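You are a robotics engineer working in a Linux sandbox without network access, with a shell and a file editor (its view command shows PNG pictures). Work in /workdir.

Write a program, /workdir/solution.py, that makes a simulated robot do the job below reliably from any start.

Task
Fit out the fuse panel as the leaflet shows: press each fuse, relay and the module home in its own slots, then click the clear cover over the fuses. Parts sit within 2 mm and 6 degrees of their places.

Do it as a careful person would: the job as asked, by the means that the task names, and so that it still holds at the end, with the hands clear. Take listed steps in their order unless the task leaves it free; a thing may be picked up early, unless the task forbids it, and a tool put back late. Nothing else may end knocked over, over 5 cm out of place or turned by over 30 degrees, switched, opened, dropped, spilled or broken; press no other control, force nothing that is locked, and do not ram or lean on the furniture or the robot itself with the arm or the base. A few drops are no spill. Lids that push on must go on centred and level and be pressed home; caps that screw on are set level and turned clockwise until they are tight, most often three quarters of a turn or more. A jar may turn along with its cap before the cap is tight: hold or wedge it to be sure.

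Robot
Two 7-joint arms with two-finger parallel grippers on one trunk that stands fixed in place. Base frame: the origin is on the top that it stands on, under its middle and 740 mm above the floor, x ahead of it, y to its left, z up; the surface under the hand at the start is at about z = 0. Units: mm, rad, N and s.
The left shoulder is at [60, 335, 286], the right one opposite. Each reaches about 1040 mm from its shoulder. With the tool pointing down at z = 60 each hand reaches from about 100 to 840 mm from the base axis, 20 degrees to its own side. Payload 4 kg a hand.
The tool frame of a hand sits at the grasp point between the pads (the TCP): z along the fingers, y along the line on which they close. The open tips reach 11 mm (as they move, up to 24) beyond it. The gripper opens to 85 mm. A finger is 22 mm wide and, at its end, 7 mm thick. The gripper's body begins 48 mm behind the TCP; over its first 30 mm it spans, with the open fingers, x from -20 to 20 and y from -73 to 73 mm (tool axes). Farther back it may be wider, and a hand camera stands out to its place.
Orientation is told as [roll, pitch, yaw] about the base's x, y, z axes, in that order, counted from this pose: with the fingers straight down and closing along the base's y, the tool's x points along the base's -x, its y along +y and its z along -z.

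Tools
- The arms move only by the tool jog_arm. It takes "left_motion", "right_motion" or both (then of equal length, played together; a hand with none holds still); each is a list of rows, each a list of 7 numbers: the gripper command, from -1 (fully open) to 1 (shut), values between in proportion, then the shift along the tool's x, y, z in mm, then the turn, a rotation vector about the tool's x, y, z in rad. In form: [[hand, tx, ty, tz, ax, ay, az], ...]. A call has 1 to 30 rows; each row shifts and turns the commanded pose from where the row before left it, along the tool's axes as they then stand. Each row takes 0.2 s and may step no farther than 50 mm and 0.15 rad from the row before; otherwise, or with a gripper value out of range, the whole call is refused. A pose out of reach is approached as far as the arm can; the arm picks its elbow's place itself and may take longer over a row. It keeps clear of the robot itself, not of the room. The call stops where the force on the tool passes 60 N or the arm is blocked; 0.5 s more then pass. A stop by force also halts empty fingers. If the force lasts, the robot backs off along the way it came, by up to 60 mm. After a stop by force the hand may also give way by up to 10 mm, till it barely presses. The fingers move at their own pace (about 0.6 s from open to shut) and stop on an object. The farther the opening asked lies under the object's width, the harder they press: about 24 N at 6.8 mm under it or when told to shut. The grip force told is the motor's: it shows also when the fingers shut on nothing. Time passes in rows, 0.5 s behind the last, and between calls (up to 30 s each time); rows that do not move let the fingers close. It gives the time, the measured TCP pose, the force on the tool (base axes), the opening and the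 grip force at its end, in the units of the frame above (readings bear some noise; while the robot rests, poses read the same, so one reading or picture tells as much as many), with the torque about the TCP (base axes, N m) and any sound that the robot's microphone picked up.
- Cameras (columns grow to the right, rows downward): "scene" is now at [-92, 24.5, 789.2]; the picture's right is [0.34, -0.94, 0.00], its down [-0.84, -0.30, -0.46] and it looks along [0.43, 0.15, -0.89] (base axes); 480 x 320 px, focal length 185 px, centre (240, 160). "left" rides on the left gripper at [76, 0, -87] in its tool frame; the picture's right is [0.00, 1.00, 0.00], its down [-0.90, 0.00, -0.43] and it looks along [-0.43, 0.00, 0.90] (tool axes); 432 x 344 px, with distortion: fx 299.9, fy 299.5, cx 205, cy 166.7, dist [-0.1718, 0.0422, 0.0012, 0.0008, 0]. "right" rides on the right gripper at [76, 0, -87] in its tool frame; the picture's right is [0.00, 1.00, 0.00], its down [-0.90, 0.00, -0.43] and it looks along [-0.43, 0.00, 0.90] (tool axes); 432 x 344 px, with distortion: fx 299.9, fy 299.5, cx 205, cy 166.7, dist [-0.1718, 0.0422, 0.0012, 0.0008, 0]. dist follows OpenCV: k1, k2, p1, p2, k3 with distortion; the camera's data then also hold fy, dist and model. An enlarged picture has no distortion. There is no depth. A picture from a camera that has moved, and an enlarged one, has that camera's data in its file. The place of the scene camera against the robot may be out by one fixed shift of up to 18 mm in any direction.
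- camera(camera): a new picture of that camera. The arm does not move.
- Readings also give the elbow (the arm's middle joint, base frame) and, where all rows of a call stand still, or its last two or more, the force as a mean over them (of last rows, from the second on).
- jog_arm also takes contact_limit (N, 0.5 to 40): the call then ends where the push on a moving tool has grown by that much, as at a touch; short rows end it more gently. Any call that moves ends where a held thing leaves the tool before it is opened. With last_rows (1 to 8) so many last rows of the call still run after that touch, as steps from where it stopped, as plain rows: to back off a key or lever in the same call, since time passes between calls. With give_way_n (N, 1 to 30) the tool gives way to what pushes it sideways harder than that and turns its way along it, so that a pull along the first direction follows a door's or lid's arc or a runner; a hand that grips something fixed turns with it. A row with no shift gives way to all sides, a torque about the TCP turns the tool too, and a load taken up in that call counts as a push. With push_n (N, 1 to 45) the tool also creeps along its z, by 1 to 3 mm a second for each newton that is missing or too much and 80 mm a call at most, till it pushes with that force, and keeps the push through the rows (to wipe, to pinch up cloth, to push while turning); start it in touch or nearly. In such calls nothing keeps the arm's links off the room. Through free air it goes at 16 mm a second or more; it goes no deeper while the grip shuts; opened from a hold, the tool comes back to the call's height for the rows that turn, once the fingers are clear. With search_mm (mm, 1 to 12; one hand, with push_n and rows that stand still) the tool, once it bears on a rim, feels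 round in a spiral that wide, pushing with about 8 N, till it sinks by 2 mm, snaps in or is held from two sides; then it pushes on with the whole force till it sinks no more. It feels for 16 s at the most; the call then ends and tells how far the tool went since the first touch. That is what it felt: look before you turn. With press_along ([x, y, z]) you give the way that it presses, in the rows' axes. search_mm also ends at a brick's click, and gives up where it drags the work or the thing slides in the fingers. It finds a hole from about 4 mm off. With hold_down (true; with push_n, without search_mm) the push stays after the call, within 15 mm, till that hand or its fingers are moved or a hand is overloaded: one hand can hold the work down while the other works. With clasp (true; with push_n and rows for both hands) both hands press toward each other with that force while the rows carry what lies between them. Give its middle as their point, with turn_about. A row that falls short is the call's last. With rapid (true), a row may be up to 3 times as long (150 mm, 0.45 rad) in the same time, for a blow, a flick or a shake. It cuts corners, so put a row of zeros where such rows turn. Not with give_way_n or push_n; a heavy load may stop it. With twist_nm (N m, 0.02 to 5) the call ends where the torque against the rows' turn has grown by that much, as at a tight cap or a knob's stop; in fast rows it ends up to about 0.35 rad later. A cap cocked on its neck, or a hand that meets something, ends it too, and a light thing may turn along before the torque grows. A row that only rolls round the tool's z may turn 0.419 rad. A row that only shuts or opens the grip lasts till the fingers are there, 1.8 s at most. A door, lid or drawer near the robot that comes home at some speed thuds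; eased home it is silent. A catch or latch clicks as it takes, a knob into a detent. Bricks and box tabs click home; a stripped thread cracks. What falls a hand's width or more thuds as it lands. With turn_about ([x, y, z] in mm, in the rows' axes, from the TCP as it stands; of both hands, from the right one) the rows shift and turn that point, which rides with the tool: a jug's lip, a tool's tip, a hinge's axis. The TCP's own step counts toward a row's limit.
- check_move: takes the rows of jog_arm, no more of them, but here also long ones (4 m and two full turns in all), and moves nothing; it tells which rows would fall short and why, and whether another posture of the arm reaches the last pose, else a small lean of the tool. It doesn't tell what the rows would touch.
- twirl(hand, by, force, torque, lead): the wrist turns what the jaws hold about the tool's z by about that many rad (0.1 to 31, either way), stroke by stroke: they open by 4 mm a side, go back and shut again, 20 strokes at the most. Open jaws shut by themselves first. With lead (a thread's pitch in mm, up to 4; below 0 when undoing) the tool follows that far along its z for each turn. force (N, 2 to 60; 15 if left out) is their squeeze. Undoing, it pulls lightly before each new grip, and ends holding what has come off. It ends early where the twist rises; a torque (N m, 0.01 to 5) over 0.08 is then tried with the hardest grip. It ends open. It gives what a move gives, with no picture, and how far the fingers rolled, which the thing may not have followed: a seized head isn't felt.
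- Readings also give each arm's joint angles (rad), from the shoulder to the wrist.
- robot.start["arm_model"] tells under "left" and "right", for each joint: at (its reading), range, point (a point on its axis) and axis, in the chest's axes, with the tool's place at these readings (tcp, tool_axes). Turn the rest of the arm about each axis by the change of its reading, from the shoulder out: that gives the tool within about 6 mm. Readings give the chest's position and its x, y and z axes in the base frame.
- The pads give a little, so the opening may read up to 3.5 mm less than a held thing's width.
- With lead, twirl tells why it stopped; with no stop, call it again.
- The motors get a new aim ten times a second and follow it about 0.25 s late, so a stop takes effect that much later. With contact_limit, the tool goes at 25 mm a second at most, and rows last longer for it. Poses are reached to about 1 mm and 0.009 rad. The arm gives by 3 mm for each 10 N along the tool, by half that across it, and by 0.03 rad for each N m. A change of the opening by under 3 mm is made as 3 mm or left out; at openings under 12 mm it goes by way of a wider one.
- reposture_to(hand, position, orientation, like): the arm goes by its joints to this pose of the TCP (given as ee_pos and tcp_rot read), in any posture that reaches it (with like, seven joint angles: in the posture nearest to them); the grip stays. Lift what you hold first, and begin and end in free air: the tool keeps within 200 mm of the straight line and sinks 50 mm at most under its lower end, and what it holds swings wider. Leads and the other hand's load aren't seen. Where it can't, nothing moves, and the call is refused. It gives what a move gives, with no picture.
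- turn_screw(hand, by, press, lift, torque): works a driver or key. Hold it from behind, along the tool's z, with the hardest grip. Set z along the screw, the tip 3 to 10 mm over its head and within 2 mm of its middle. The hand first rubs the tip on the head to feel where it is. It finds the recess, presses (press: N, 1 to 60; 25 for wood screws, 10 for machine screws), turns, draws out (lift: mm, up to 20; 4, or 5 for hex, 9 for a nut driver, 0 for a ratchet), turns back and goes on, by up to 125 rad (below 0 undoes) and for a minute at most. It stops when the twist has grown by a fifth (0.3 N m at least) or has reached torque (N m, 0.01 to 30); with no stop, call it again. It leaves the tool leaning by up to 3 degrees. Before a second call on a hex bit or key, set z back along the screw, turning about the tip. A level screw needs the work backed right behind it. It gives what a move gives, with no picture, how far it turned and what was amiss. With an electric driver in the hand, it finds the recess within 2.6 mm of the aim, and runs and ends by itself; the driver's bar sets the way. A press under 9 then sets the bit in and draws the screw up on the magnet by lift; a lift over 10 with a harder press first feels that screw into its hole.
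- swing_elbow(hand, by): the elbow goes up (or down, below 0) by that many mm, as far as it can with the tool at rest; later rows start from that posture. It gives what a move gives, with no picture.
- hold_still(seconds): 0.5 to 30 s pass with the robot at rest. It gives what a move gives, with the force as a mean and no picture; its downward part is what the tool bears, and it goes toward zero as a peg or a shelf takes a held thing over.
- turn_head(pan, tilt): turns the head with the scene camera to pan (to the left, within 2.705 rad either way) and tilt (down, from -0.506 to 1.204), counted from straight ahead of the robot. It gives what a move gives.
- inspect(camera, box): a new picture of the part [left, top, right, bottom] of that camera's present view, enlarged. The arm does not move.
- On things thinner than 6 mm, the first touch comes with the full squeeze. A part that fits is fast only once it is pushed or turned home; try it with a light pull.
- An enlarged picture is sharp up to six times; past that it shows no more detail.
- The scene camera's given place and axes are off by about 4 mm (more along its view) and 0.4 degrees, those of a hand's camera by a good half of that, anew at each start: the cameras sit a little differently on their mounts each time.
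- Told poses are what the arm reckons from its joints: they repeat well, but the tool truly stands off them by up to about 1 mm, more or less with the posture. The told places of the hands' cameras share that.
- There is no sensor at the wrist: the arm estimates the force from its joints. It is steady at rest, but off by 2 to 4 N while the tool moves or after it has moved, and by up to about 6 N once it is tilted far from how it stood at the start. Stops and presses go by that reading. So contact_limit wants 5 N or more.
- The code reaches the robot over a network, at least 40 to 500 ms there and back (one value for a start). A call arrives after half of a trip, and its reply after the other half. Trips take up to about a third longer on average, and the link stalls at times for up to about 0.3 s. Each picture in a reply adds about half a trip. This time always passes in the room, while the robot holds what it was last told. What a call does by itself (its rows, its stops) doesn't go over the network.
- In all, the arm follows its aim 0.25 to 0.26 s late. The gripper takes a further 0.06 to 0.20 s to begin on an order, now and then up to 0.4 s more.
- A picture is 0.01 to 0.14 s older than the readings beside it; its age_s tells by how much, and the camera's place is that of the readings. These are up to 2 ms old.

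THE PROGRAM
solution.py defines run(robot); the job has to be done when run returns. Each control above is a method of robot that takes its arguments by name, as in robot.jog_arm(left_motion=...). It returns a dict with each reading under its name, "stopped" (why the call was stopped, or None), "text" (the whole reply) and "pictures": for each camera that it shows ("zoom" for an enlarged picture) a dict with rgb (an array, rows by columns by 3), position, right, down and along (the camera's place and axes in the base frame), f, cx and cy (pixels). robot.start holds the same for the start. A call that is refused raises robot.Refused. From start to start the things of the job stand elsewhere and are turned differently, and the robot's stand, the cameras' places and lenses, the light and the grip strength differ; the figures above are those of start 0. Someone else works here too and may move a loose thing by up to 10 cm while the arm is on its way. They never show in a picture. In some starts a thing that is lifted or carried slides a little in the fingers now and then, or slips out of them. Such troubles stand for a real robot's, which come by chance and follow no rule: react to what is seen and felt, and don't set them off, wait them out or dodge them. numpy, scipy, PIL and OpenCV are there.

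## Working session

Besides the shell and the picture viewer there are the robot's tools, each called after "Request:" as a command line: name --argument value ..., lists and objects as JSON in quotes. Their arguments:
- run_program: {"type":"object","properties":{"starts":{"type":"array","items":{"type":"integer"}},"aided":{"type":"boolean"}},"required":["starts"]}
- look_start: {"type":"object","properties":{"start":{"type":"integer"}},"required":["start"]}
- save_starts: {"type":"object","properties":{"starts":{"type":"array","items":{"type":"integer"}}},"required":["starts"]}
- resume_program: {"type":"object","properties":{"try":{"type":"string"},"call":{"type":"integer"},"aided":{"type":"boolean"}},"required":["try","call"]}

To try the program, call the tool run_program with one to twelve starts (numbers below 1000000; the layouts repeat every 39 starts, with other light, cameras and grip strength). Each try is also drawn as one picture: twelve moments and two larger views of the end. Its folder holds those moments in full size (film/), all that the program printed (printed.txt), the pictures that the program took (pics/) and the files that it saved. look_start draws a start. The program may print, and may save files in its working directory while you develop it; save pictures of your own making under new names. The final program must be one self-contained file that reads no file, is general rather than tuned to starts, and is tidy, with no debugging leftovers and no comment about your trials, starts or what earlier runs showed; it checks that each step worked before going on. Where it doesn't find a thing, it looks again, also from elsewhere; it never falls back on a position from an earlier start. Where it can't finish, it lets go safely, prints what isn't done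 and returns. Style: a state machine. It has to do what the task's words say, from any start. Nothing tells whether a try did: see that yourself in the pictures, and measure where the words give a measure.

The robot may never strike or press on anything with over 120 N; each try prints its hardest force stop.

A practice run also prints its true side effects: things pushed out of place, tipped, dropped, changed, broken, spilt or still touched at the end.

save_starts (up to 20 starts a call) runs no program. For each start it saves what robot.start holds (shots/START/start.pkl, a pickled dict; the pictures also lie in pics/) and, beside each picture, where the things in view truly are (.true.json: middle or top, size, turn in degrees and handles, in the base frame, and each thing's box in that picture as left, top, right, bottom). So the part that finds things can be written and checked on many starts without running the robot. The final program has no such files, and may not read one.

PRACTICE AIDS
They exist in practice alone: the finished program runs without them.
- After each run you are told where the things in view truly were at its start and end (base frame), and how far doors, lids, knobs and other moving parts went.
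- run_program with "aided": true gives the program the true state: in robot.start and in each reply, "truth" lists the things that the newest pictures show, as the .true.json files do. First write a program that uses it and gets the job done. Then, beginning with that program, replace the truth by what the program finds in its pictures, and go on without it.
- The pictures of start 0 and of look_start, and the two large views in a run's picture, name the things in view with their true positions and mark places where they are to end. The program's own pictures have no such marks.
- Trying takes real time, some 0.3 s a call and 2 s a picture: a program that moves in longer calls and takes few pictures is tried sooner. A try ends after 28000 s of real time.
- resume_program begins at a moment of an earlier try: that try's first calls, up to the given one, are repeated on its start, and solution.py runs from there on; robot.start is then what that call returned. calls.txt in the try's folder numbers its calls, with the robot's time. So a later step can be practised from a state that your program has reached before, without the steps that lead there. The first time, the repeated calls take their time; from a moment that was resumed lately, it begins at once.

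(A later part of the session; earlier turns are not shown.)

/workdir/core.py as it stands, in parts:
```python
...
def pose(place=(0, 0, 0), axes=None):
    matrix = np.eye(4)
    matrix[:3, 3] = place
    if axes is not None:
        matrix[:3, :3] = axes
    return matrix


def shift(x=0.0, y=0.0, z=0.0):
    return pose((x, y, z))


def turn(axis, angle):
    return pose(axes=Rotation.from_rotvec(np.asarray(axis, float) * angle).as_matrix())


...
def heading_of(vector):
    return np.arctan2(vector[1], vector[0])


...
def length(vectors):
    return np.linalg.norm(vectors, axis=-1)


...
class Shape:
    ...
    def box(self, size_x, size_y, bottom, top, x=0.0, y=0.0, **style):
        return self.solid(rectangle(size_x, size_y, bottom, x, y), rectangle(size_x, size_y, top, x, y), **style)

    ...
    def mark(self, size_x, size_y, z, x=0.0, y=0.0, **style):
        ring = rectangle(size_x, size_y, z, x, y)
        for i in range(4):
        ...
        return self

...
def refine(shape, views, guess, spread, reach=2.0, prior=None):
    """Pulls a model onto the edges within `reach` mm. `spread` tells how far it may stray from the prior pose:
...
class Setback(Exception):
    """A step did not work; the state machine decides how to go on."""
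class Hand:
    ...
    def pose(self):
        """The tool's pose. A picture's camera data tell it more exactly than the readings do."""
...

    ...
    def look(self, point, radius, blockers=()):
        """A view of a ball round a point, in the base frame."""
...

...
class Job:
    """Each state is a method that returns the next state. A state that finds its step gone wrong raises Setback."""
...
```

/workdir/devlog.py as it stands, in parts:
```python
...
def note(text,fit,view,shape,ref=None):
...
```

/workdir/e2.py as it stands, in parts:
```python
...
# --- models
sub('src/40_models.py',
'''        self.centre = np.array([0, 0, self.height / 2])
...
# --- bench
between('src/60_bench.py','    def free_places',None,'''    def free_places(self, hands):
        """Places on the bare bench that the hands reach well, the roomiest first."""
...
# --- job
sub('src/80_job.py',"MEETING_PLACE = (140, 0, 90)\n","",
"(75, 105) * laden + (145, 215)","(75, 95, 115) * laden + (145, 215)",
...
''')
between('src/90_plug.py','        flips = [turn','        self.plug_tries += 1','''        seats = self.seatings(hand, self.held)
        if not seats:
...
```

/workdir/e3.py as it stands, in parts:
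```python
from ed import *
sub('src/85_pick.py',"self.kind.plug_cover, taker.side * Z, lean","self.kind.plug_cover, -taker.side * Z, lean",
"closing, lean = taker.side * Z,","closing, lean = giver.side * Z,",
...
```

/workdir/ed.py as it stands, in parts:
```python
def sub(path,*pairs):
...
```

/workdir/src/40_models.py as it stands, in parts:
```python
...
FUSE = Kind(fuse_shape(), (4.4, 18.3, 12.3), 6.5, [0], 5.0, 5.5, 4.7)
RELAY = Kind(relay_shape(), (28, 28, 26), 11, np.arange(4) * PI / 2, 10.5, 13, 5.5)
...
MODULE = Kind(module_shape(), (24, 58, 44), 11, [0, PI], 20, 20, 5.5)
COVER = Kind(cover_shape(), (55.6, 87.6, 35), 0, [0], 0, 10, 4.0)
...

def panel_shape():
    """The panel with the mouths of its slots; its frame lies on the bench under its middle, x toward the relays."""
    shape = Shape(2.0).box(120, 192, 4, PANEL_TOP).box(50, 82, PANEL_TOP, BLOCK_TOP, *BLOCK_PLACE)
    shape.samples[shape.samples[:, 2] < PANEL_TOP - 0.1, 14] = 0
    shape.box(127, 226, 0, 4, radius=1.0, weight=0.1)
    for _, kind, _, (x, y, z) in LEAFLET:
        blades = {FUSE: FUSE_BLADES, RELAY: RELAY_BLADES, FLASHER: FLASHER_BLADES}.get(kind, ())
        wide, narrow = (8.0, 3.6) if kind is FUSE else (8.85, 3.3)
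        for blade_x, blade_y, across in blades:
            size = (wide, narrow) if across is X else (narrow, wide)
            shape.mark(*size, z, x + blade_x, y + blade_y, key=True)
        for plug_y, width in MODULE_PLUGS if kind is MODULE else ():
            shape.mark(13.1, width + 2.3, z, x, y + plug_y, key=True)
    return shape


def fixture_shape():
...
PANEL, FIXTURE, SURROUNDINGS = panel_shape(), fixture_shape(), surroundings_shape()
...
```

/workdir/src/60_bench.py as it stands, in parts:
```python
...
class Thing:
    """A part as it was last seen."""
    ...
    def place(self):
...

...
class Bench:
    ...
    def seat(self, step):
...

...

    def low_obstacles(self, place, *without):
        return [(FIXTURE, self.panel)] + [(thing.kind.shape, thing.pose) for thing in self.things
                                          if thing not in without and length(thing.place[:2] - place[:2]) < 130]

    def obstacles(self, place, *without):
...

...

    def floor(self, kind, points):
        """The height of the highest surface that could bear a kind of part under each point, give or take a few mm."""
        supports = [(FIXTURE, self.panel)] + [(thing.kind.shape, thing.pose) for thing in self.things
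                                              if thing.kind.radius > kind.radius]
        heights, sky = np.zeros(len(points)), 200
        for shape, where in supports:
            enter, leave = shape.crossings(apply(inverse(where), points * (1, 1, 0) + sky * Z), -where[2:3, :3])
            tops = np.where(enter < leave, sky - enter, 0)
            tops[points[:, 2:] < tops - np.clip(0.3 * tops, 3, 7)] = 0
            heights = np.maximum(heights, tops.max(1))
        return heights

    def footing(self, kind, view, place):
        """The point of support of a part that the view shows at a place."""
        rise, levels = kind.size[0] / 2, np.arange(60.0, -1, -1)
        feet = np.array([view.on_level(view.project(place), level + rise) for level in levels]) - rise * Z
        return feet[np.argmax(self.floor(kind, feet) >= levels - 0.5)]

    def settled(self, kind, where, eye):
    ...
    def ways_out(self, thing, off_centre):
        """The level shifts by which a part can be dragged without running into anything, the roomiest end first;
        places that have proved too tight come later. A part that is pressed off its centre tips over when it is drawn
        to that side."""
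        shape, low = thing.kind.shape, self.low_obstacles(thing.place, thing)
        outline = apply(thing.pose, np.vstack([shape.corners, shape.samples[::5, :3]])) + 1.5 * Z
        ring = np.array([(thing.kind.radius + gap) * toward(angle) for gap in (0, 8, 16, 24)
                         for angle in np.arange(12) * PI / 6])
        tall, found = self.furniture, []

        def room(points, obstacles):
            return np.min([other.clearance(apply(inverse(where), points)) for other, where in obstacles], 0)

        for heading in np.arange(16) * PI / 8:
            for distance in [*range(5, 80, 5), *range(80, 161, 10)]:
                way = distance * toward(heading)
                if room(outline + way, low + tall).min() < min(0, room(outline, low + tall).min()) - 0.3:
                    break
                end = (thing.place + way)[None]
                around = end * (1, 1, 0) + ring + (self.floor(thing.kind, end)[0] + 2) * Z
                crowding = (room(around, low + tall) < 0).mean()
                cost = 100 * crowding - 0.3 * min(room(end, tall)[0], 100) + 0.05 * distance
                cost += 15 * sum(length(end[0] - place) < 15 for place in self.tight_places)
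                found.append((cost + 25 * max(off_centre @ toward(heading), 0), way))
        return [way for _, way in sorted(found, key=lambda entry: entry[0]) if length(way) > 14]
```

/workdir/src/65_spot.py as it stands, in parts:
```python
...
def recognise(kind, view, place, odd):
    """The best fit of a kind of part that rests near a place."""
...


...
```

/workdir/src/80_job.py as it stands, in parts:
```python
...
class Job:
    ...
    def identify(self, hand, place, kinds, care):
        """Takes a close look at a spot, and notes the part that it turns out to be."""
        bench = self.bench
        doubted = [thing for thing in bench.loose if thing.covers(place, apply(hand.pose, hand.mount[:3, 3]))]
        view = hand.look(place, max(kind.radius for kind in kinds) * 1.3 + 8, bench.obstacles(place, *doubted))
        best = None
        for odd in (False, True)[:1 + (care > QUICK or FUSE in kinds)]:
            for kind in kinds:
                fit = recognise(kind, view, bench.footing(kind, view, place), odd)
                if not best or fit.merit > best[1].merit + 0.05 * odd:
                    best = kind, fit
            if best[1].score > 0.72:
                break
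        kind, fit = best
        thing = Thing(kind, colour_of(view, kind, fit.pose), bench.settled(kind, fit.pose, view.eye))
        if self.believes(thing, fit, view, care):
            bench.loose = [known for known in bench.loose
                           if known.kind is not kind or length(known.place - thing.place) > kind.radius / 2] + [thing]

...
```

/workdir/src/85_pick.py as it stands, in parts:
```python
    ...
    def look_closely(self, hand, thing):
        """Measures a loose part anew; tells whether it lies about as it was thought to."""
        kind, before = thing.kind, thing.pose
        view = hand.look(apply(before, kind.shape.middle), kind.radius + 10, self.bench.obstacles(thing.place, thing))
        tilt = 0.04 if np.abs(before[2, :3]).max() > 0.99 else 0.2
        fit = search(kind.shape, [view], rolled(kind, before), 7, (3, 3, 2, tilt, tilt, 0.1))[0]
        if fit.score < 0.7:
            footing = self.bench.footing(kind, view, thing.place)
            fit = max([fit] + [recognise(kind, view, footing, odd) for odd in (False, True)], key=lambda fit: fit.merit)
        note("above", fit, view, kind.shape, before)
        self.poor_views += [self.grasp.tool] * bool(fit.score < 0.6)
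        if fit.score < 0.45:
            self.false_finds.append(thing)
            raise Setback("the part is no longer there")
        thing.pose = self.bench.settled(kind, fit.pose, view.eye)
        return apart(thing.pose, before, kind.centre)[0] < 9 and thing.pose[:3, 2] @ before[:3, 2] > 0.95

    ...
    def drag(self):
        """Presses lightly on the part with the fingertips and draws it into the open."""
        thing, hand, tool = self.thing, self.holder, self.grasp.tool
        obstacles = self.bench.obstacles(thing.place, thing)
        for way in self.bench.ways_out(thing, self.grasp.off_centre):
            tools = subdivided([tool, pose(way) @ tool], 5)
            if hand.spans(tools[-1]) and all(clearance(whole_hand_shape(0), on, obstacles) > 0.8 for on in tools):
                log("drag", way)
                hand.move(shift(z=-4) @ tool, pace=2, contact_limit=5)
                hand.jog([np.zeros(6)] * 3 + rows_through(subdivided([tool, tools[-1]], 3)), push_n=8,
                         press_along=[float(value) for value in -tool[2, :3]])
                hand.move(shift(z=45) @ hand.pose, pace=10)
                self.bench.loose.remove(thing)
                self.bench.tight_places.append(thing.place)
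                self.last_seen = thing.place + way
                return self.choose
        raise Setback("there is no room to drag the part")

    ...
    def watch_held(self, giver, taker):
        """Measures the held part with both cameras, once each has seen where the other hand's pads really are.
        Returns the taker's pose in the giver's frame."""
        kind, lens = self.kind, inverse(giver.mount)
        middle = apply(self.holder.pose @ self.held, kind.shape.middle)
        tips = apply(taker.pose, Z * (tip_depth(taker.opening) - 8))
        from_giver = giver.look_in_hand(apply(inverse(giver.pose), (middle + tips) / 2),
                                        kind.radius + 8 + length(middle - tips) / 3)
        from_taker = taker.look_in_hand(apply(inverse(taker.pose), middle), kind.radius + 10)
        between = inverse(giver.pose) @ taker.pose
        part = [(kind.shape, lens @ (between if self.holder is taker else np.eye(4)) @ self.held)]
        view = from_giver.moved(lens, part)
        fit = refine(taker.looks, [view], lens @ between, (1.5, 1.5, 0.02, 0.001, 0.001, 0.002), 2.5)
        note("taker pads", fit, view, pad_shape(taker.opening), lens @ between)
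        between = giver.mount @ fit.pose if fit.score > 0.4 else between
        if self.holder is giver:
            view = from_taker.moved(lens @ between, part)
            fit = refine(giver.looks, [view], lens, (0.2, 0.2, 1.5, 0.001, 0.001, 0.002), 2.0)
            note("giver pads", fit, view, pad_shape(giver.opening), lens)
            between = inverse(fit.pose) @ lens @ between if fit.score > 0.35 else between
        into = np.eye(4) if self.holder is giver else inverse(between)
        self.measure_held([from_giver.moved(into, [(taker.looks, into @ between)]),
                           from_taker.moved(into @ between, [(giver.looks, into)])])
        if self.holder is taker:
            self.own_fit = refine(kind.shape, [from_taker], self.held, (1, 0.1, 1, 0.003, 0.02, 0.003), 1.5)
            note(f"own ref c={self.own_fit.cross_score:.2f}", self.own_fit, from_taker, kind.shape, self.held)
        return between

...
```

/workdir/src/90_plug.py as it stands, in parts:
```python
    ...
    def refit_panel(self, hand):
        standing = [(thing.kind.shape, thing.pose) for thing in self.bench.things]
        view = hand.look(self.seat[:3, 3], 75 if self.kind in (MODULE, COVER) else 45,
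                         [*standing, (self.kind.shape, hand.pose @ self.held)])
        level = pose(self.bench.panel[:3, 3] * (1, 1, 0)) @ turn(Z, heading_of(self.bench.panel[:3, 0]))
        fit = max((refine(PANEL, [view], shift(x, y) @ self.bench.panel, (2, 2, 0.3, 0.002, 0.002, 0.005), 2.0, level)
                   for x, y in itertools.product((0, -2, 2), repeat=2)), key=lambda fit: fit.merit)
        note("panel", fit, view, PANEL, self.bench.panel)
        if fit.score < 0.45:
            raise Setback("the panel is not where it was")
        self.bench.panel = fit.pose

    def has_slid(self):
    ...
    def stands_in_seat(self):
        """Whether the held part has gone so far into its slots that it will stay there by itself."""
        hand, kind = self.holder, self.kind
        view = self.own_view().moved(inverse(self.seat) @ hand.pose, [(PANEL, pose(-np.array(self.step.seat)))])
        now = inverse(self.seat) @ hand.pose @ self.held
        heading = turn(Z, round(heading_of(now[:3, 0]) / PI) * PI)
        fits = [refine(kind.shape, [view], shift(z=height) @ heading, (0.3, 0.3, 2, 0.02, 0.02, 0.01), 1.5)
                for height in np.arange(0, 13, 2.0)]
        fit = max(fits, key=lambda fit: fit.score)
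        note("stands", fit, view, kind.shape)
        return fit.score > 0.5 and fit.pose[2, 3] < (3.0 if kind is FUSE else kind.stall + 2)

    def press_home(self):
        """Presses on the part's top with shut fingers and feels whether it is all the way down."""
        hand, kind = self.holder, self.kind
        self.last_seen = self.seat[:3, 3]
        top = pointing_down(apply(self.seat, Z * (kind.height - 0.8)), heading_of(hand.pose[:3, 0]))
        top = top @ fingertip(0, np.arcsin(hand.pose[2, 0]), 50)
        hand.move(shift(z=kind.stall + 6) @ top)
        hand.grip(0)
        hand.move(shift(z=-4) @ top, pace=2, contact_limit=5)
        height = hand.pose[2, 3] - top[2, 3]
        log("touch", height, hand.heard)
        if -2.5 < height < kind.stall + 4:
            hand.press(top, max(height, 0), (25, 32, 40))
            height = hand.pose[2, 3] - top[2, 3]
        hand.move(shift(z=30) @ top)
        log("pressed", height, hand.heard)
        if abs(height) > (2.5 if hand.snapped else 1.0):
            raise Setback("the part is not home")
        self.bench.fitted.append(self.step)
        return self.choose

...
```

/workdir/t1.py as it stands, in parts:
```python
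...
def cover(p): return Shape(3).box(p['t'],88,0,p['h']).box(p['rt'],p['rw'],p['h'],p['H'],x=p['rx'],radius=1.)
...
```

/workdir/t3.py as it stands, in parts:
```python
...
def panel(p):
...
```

View /workdir/v/a.png

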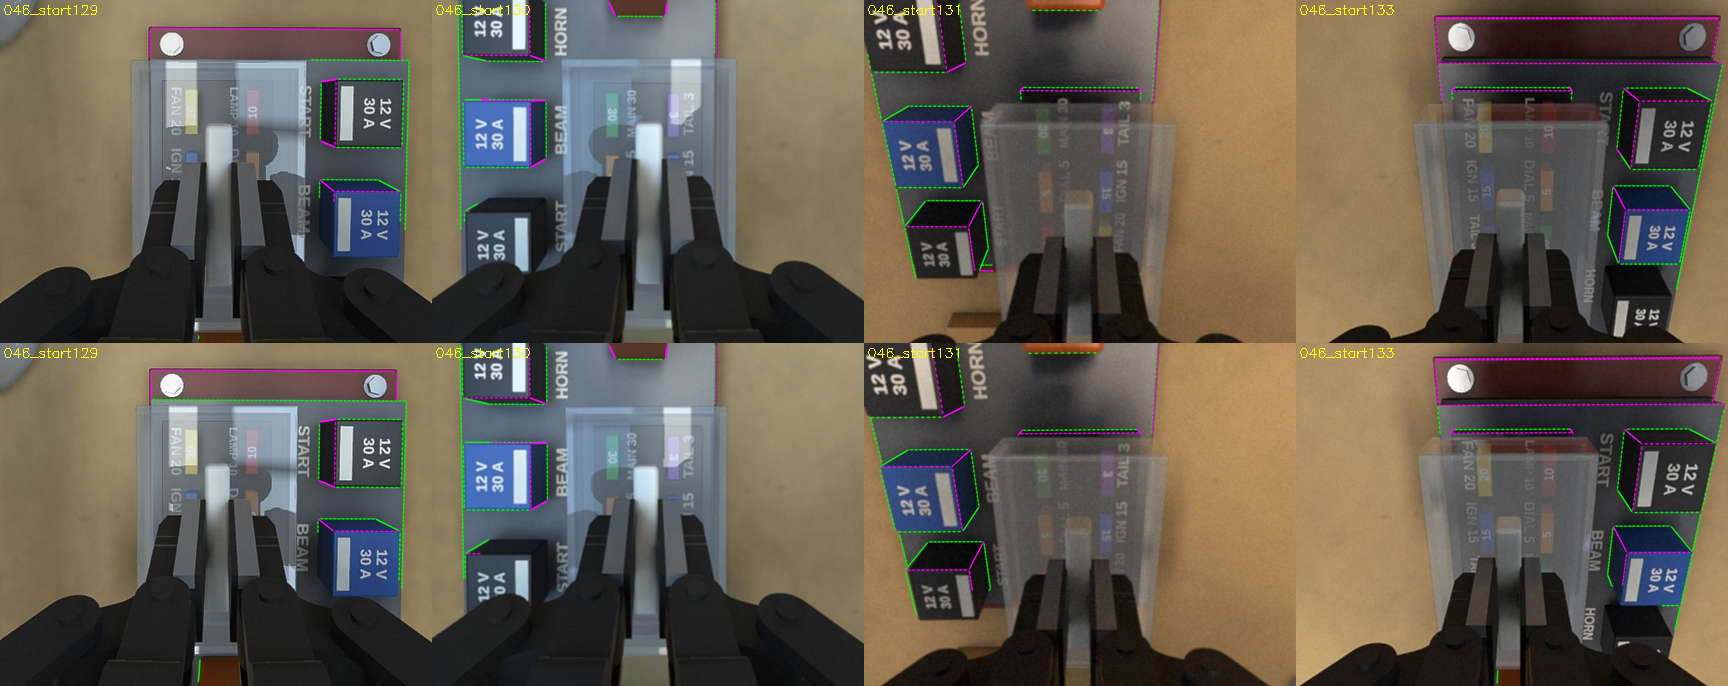

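```bash
cd /workdir && cat > e1.py <<'E'
from ed import *
sub('src/40_models.py','''def panel_shape():
    """The panel with the mouths of its slots; its frame lies on the bench under its middle, x toward the relays."""
''','''def panel_shape(relay_seats=()):
    """The panel with the mouths of its slots, and relays in the given seats; its frame lies on the bench under its
    middle, x toward the relays."""
''','''            shape.mark(13.1, width + 2.3, z, x, y + plug_y, key=True)
''','''            shape.mark(13.1, width + 2.3, z, x, y + plug_y, key=True)
    for x, y, z in relay_seats:
        shape.box(*RELAY.size[:2], z, z + RELAY.height, x, y, radius=0.8)
''')
sub('src/90_plug.py','''        standing = [(thing.kind.shape, thing.pose) for thing in self.bench.things]
        view = hand.look(self.seat[:3, 3], 75 if self.kind in (MODULE, COVER) else 45,
                         [*standing, (self.kind.shape, hand.pose @ self.held)])
        level = pose(self.bench.panel[:3, 3] * (1, 1, 0)) @ turn(Z, heading_of(self.bench.panel[:3, 0]))
        fit = max((refine(PANEL, [view], shift(x, y) @ self.bench.panel, (2, 2, 0.3, 0.002, 0.002, 0.005), 2.0, level)
                   for x, y in itertools.product((0, -2, 2), repeat=2)), key=lambda fit: fit.merit)
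        note("panel", fit, view, PANEL, self.bench.panel)
        if fit.score < 0.45:
            raise Setback("the panel is not where it was")
        self.bench.panel = fit.pose
''','''        """Measures the panel with the plugging hand's camera. The cover hides the slots: the relays serve instead."""
        bench, landmark = self.bench, RELAY if self.kind is COVER else None
        shape = panel_shape([step.seat for step in bench.fitted if step.kind is landmark]) if landmark else PANEL
        standing = [(thing.kind.shape, thing.pose) for thing in bench.things if thing.kind is not landmark]
        view = hand.look(self.seat[:3, 3], 75 if self.kind in (MODULE, COVER) else 45,
                         [*standing, (self.kind.shape, hand.pose @ self.held)])
        level = pose(bench.panel[:3, 3] * (1, 1, 0)) @ turn(Z, heading_of(bench.panel[:3, 0]))
        fit = max((refine(shape, [view], shift(x, y) @ bench.panel, (2, 2, 0.3, 0.002, 0.002, 0.005), 2.0, level)
                   for x, y in itertools.product((0, -2, 2), repeat=2)), key=lambda fit: fit.merit)
        note("panel", fit, view, PANEL, bench.panel)
        if fit.score < 0.45:
            raise Setback("the panel is not where it was")
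        bench.panel = fit.pose
''','''        return fit.score > 0.5 and fit.pose[2, 3] < (3.0 if kind is FUSE else kind.stall + 2)
''','''        cocked = kind is COVER and fit.pose[2, 2] < np.cos(0.045)
        return fit.score > 0.5 and fit.pose[2, 3] < (3.0 if kind is FUSE else kind.stall + 2) and not cocked
''','''        """Presses on the part's top with shut fingers and feels whether it is all the way down."""
        hand, kind = self.holder, self.kind
        self.last_seen = self.seat[:3, 3]
''','''        """Presses on the part's top with shut fingers and feels whether it is all the way down. Till then it counts
        as loose, so that it is taken out and plugged in anew after a setback."""
        hand, kind = self.holder, self.kind
        self.last_seen = self.seat[:3, 3]
        self.bench.loose.append(Thing(kind, self.step.colour, self.seat))
''','''        self.bench.fitted.append(self.step)
''','''        self.bench.loose.pop()
        self.bench.fitted.append(self.step)
''')
sub('src/85_pick.py','''        fit = refine(taker.looks, [view], lens @ between, (1.5, 1.5, 0.02, 0.001, 0.001, 0.002), 2.5)
''','''        fit = max((refine(taker.looks, [view], shift(y=down) @ lens @ between, (1.5, 1.5, 0.02, 0.001, 0.001, 0.002),
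                          2.0, lens @ between) for down in np.arange(-3.2, 3.3, 0.8)), key=lambda fit: fit.score)
''','''            footing = self.bench.footing(kind, view, thing.place)
            fit = max([fit] + [recognise(kind, view, footing, odd) for odd in (False, True)], key=lambda fit: fit.merit)
''','''            fit = max([fit] + [recognise(kind, view, footing, odd) for odd in (False, True)
                               for footing in self.bench.footings(kind, view, thing.place)], key=lambda fit: fit.merit)
''','''        obstacles = self.bench.obstacles(thing.place, thing)
        for way in''','''        obstacles = self.bench.tall_obstacles + self.bench.low_obstacles(thing.place, thing, within=300)
        for way in''')
sub('src/80_job.py','''            for kind in kinds:
                fit = recognise(kind, view, bench.footing(kind, view, place), odd)
                if not best or fit.merit > best[1].merit + 0.05 * odd:
                    best = kind, fit
''','''            for kind in kinds:
                for footing in bench.footings(kind, view, place):
                    fit = recognise(kind, view, footing, odd)
                    if not best or fit.merit > best[1].merit + 0.05 * odd:
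                        best = kind, fit
''')
sub('src/60_bench.py','''    def low_obstacles(self, place, *without):
        return [(FIXTURE, self.panel)] + [(thing.kind.shape, thing.pose) for thing in self.things
                                          if thing not in without and length(thing.place[:2] - place[:2]) < 130]
''','''    def low_obstacles(self, place, *without, within=130):
        return [(FIXTURE, self.panel)] + [(thing.kind.shape, thing.pose) for thing in self.things
                                          if thing not in without and length(thing.place[:2] - place[:2]) < within]
''','''    def floor(self, kind, points):''','''    def floor(self, kind, points, without=None):''','''if thing.kind.radius > kind.radius]''','''if thing.kind.radius > kind.radius and thing.kind is not without]''','''    def footing(self, kind, view, place):
        """The point of support of a part that the view shows at a place."""
''','''    def footings(self, kind, view, place):
        """The likely points of support of a part that the view shows at a place; it may be seen through the cover."""
''','''        return feet[np.argmax(self.floor(kind, feet) >= levels - 0.5)]
''','''        return feet[list({np.argmax(self.floor(kind, feet, without) >= levels - 0.5) for without in (None, COVER)})]
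''','''self.low_obstacles(thing.place, thing)
        outline''','''self.low_obstacles(thing.place, thing, within=260)
        outline''')
E
python e1.py && ./build.sh && cat ed.py && grep -n "footing" *.py src/*.py | grep -v "^core\|^sol\|^e[123]" | cut -c1-140; cat src/65_spot.py
```

```text
def sub(path,*pairs):
    path='/workdir/'+path
    s=open(path).read()
    for a,b in zip(pairs[::2],pairs[1::2]):
        assert s.count(a)==1,(path,a,s.count(a))
        s=s.replace(a,b)
    open(path,'w').write(s)
def between(path,a,b,new):
    """replaces from the start of a up to the start of b (None: end)"""
    path='/workdir/'+path
    s=open(path).read(); assert s.count(a)==1,(a,s.count(a)); i=s.index(a); j=len(s) if b is None else s.index(b,i+1)
    open(path,'w').write(s[:i]+new+s[j:])
src/60_bench.py:79:    def footings(self, kind, view, place):
src/80_job.py:196:                for footing in bench.footings(kind, view, place):
src/80_job.py:197:                    fit = recognise(kind, view, footing, odd)
src/85_pick.py:62:            fit = max([fit] + [recognise(kind, view, footing, odd) for odd in (False, True)
src/85_pick.py:63:                               for footing in self.bench.footings(kind, view, thing.place)], key=lambda fit: fit.merit)


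# ------------------------------------------------------------------------------------------------- spotting the parts

HUES = {"red": 350, "orange": 30, "yellow": 49, "green": 135, "blue": 218, "purple": 268}
CELLS = np.array(list(itertools.product((np.arange(10) + 0.5) / 10 - 0.5, repeat=3)))
LAST = [0, 0, 0]

# For each size of spot: how far round it the bench is bare, the contrast that it usually has, and what it may be.
SPOT_SIZES = ((18, 0.35, (FUSE,)), (32, 0.27, (RELAY, FLASHER)), (60, 0.19, (COVER,)), (32, 0.5, (COVER,)))


def top_view(view, middle, radius, step, height):
    """A picture's tones as seen from straight above, the points that they belong to, and which of these show."""
    offsets = np.arange(-radius, radius + 1, step)
    points = np.stack([*np.meshgrid(offsets, offsets), np.zeros((len(offsets),) * 2)], -1) + (*middle[:2], height)
    tones = cv2.remap(view.blurred(1.2), view.project(points).astype(np.float32), None, cv2.INTER_LINEAR)
    coarse = points[::3, ::3]
    shown = view.shows(coarse.reshape(-1, 3)).reshape(coarse.shape[:2])
    return tones, points, shown.repeat(3, 0).repeat(3, 1)[:len(offsets), :len(offsets)]


def peaks(scores, least, apart_by):
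    """The cells that beat all others near them, the best first."""
    best = cv2.dilate(scores.astype(np.float32), np.ones((2 * apart_by + 1,) * 2))
    cells = np.argwhere((scores.astype(np.float32) >= best) & (scores > least))
    return sorted(map(tuple, cells), key=lambda cell: -scores[cell])


def spots(view, middle, radius, size, least, sides):
    """Places whose colour differs from what lies about `size` mm round them, the plainest first. Of twelve sides,
    so many count as `sides` tells: those that differ least."""
    cells = 8
    tones, points, shown = top_view(view, middle, radius + size, size / cells, min(20, size - 12))
    tones = cv2.GaussianBlur(tones * np.float32((0.3, 1, 1)), (0, 0), 1.2)
    contrasts = []
    for angle in np.arange(12) * PI / 6:
        roll = np.round(cells * toward(angle)[:2]).astype(int)
        contrast = length(tones - np.roll(tones, roll, (0, 1)))
        contrasts.append(np.where(np.roll(shown, roll, (0, 1)), contrast, np.inf))
    contrasts = np.sort(contrasts, 0)
    scores = np.where(shown & np.isfinite(contrasts[8]), contrasts[:sides].mean(0), 0)
    scores, points = scores[cells:-cells, cells:-cells], points[cells:-cells, cells:-cells]
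    return [points[cell] for cell in peaks(scores, least, 5)]


def red_patches(view, middle, radius, least):
    """Places where a patch of the module's size is redder than the bench, the reddest first."""
    tones, points, shown = top_view(view, middle, radius + 25, 5, 20)
    redness = np.clip(tones[..., 1] - np.median(tones[..., 1]), 0, 0.4) * shown
    return [points[cell] for cell in peaks(cv2.blur(redness, (11, 11)), least, 8)]


def panel_places(view):
    """Places where a grey slab of the panel's size lies on the yellowish bench, the likeliest first."""
    step = 6
    tones, points, shown = top_view(view, (300, 0), 720, step, PANEL_TOP)
    greyness = np.where(shown, tones[..., 2], 0).astype(np.float32)
    sides = [np.roll(cv2.blur(greyness, box), roll, (0, 1))
             for box, roll in (((5, 30), (0, 14)), ((5, 30), (0, -14)), ((20, 5), (23, 0)), ((20, 5), (-23, 0)))]
    scores = cv2.blur(greyness, (19, 31)) - np.sort(sides, 0)[1:].mean(0)
    return [points[cell] * (1, 1, 0) for cell in peaks(scores * (np.abs(points[..., 0] - 300) < 200), 0.05, 10)]


def colours_at(view, points):
    """The colours that the view shows at these points, and how vivid each is."""
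    pixels = view.project(points[view.shows(points)]).round().astype(int)
    colours = view.rgb[pixels[:, 1], pixels[:, 0]].astype(float) if len(pixels) else np.zeros((1, 3))
    return colours, np.ptp(colours, axis=1) / (colours.max(1) + 150)


def colour_at(view, points, vivid=False):
    """The name of the colour that the view shows at these points, or at the most vivid of them: glare washes out
    a fuse's upper face, but not its sides."""
    colours, vividness = colours_at(view, points)
    brightness = colours.max(1)
    if not brightness.any():
        return None
    if vivid:
        colours = colours[vividness >= np.percentile(vividness, 90)]
    else:
        colours = colours[brightness <= max(240, np.percentile(brightness, 20))]
    hue, saturation, value = cv2.cvtColor(np.median(colours, 0).astype(np.float32)[None, None], cv2.COLOR_RGB2HSV)[0, 0]
    LAST[:] = hue, saturation, value
    name = min(HUES, key=lambda name: abs(wrap(np.radians(hue - HUES[name]))))
    palest = 0.42 if name == "orange" else 0.2 if name == "yellow" and vivid else 0.3
    faintest = 0.06 if vivid else 0.15
    if saturation > palest and saturation * value / (value + 150) > faintest:
        return name
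    return "white" if vivid and value > 205 else "grey"


def colour_of(view, kind, where):
    inside = kind.size - 0.8 if kind is FUSE else (0.9 if kind is MODULE else 0.7) * kind.size
    colour = colour_at(view, apply(where, kind.centre + CELLS * inside), vivid=kind in (FUSE, MODULE))
    return "orange" if kind is MODULE and colour == "red" else colour


def standing_out(view, kind, where):
    """By how much a part's body differs more from nearly all that lies round it than it does in itself."""
    points = apply(where, kind.centre + CELLS * kind.size)
    pixels = view.project(points[view.shows(points)])
    if len(pixels) < 0.15 * len(points):
        return 0.0
    outside = cv2.fillConvexPoly(np.ones(view.rgb.shape[:2], np.uint8), cv2.convexHull(pixels.astype(np.int32)), 0)
    distances = cv2.distanceTransform(outside, cv2.DIST_L2, 3) * view.pixel_size(points).mean() / np.sqrt(kind.radius)
    tones = view.blurred(1.2) * (0.3, 1, 1)
    contrasts = length(tones - np.median(tones[distances == 0], 0))
    return np.percentile(contrasts[(distances > 0.5) & (distances < 1)], 15) - np.median(contrasts[distances == 0])


def resting_poses(kind, place, odd):
    """The poses in which a part usually rests at a place, or the odd ones: tilted, on end or sunk in a hole."""
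    lying = [turn(Y, PI / 2) @ turn(Z, roll) for roll in kind.rolls[::1 + 2 * (kind is FLASHER)]]
    attitudes = [np.eye(4)] if kind is COVER else lying
    if odd:
        tilt = 0.55 if kind is FUSE else 0.3
        attitudes = [turn(axis, tilt) @ attitude for attitude in attitudes[:2] for axis in (X, Y, -X, -Y)]
        attitudes += [turn(X, PI), turn(X, PI / 2)]
        attitudes += [turn(Y, PI / 2), turn(Y, PI - 0.4)] if kind is COVER else [np.eye(4)]
    rests = [(attitude, 0) for attitude in attitudes]
    if odd and kind is not COVER and place[2] > 10:
        rests += [(turn(Y, tilt), HOLE_DEPTH) for tilt in ((0, 0.5) if kind is FUSE else (0,))]
    return [pose(place - Z * (apply(attitude, kind.shape.corners - kind.centre)[:, 2].min() + sunk))
            @ turn(Z, heading) @ attitude @ pose(-kind.centre)
            for attitude, sunk in rests for heading in np.arange(24) * PI / 12]


def recognise(kind, view, place, odd):
    """The best fit of a kind of part that rests near a place."""
    tilt = 0.25 if odd else 0.06
    return search(kind.shape, [view], resting_poses(kind, place, odd), 4 + kind.radius / 2,
                  (9, 9, 3, tilt, tilt, 1))[0]


def rolled(kind, where):
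    """The poses that a part's body can't tell from the given one."""
    return [where @ turn(Z, roll) for roll in kind.rolls]
```

```bash
cd /workdir && cat dev_main.py
python - <<'E'
s=open('/workdir/dev_main.py').read()
s+='''
import os
if os.getcwd().endswith('start169'):
    _ph=core.Job.press_home; _seen=set()
    def press_home(self):
        if self.kind not in _seen:
            _seen.add(self.kind); _p=self.holder.press
            def fail(*a):
                del self.holder.press
                raise core.Setback("forced")
            self.holder.press=fail
        return _ph(self)
    core.Job.press_home=press_home
'''
open('/workdir/solution.py','w').write(s)
E
```

```text
import sys,os; sys.path.insert(0,'/workdir')
import core,devlog
def run(robot): core.run(devlog.Wrap(robot))
```

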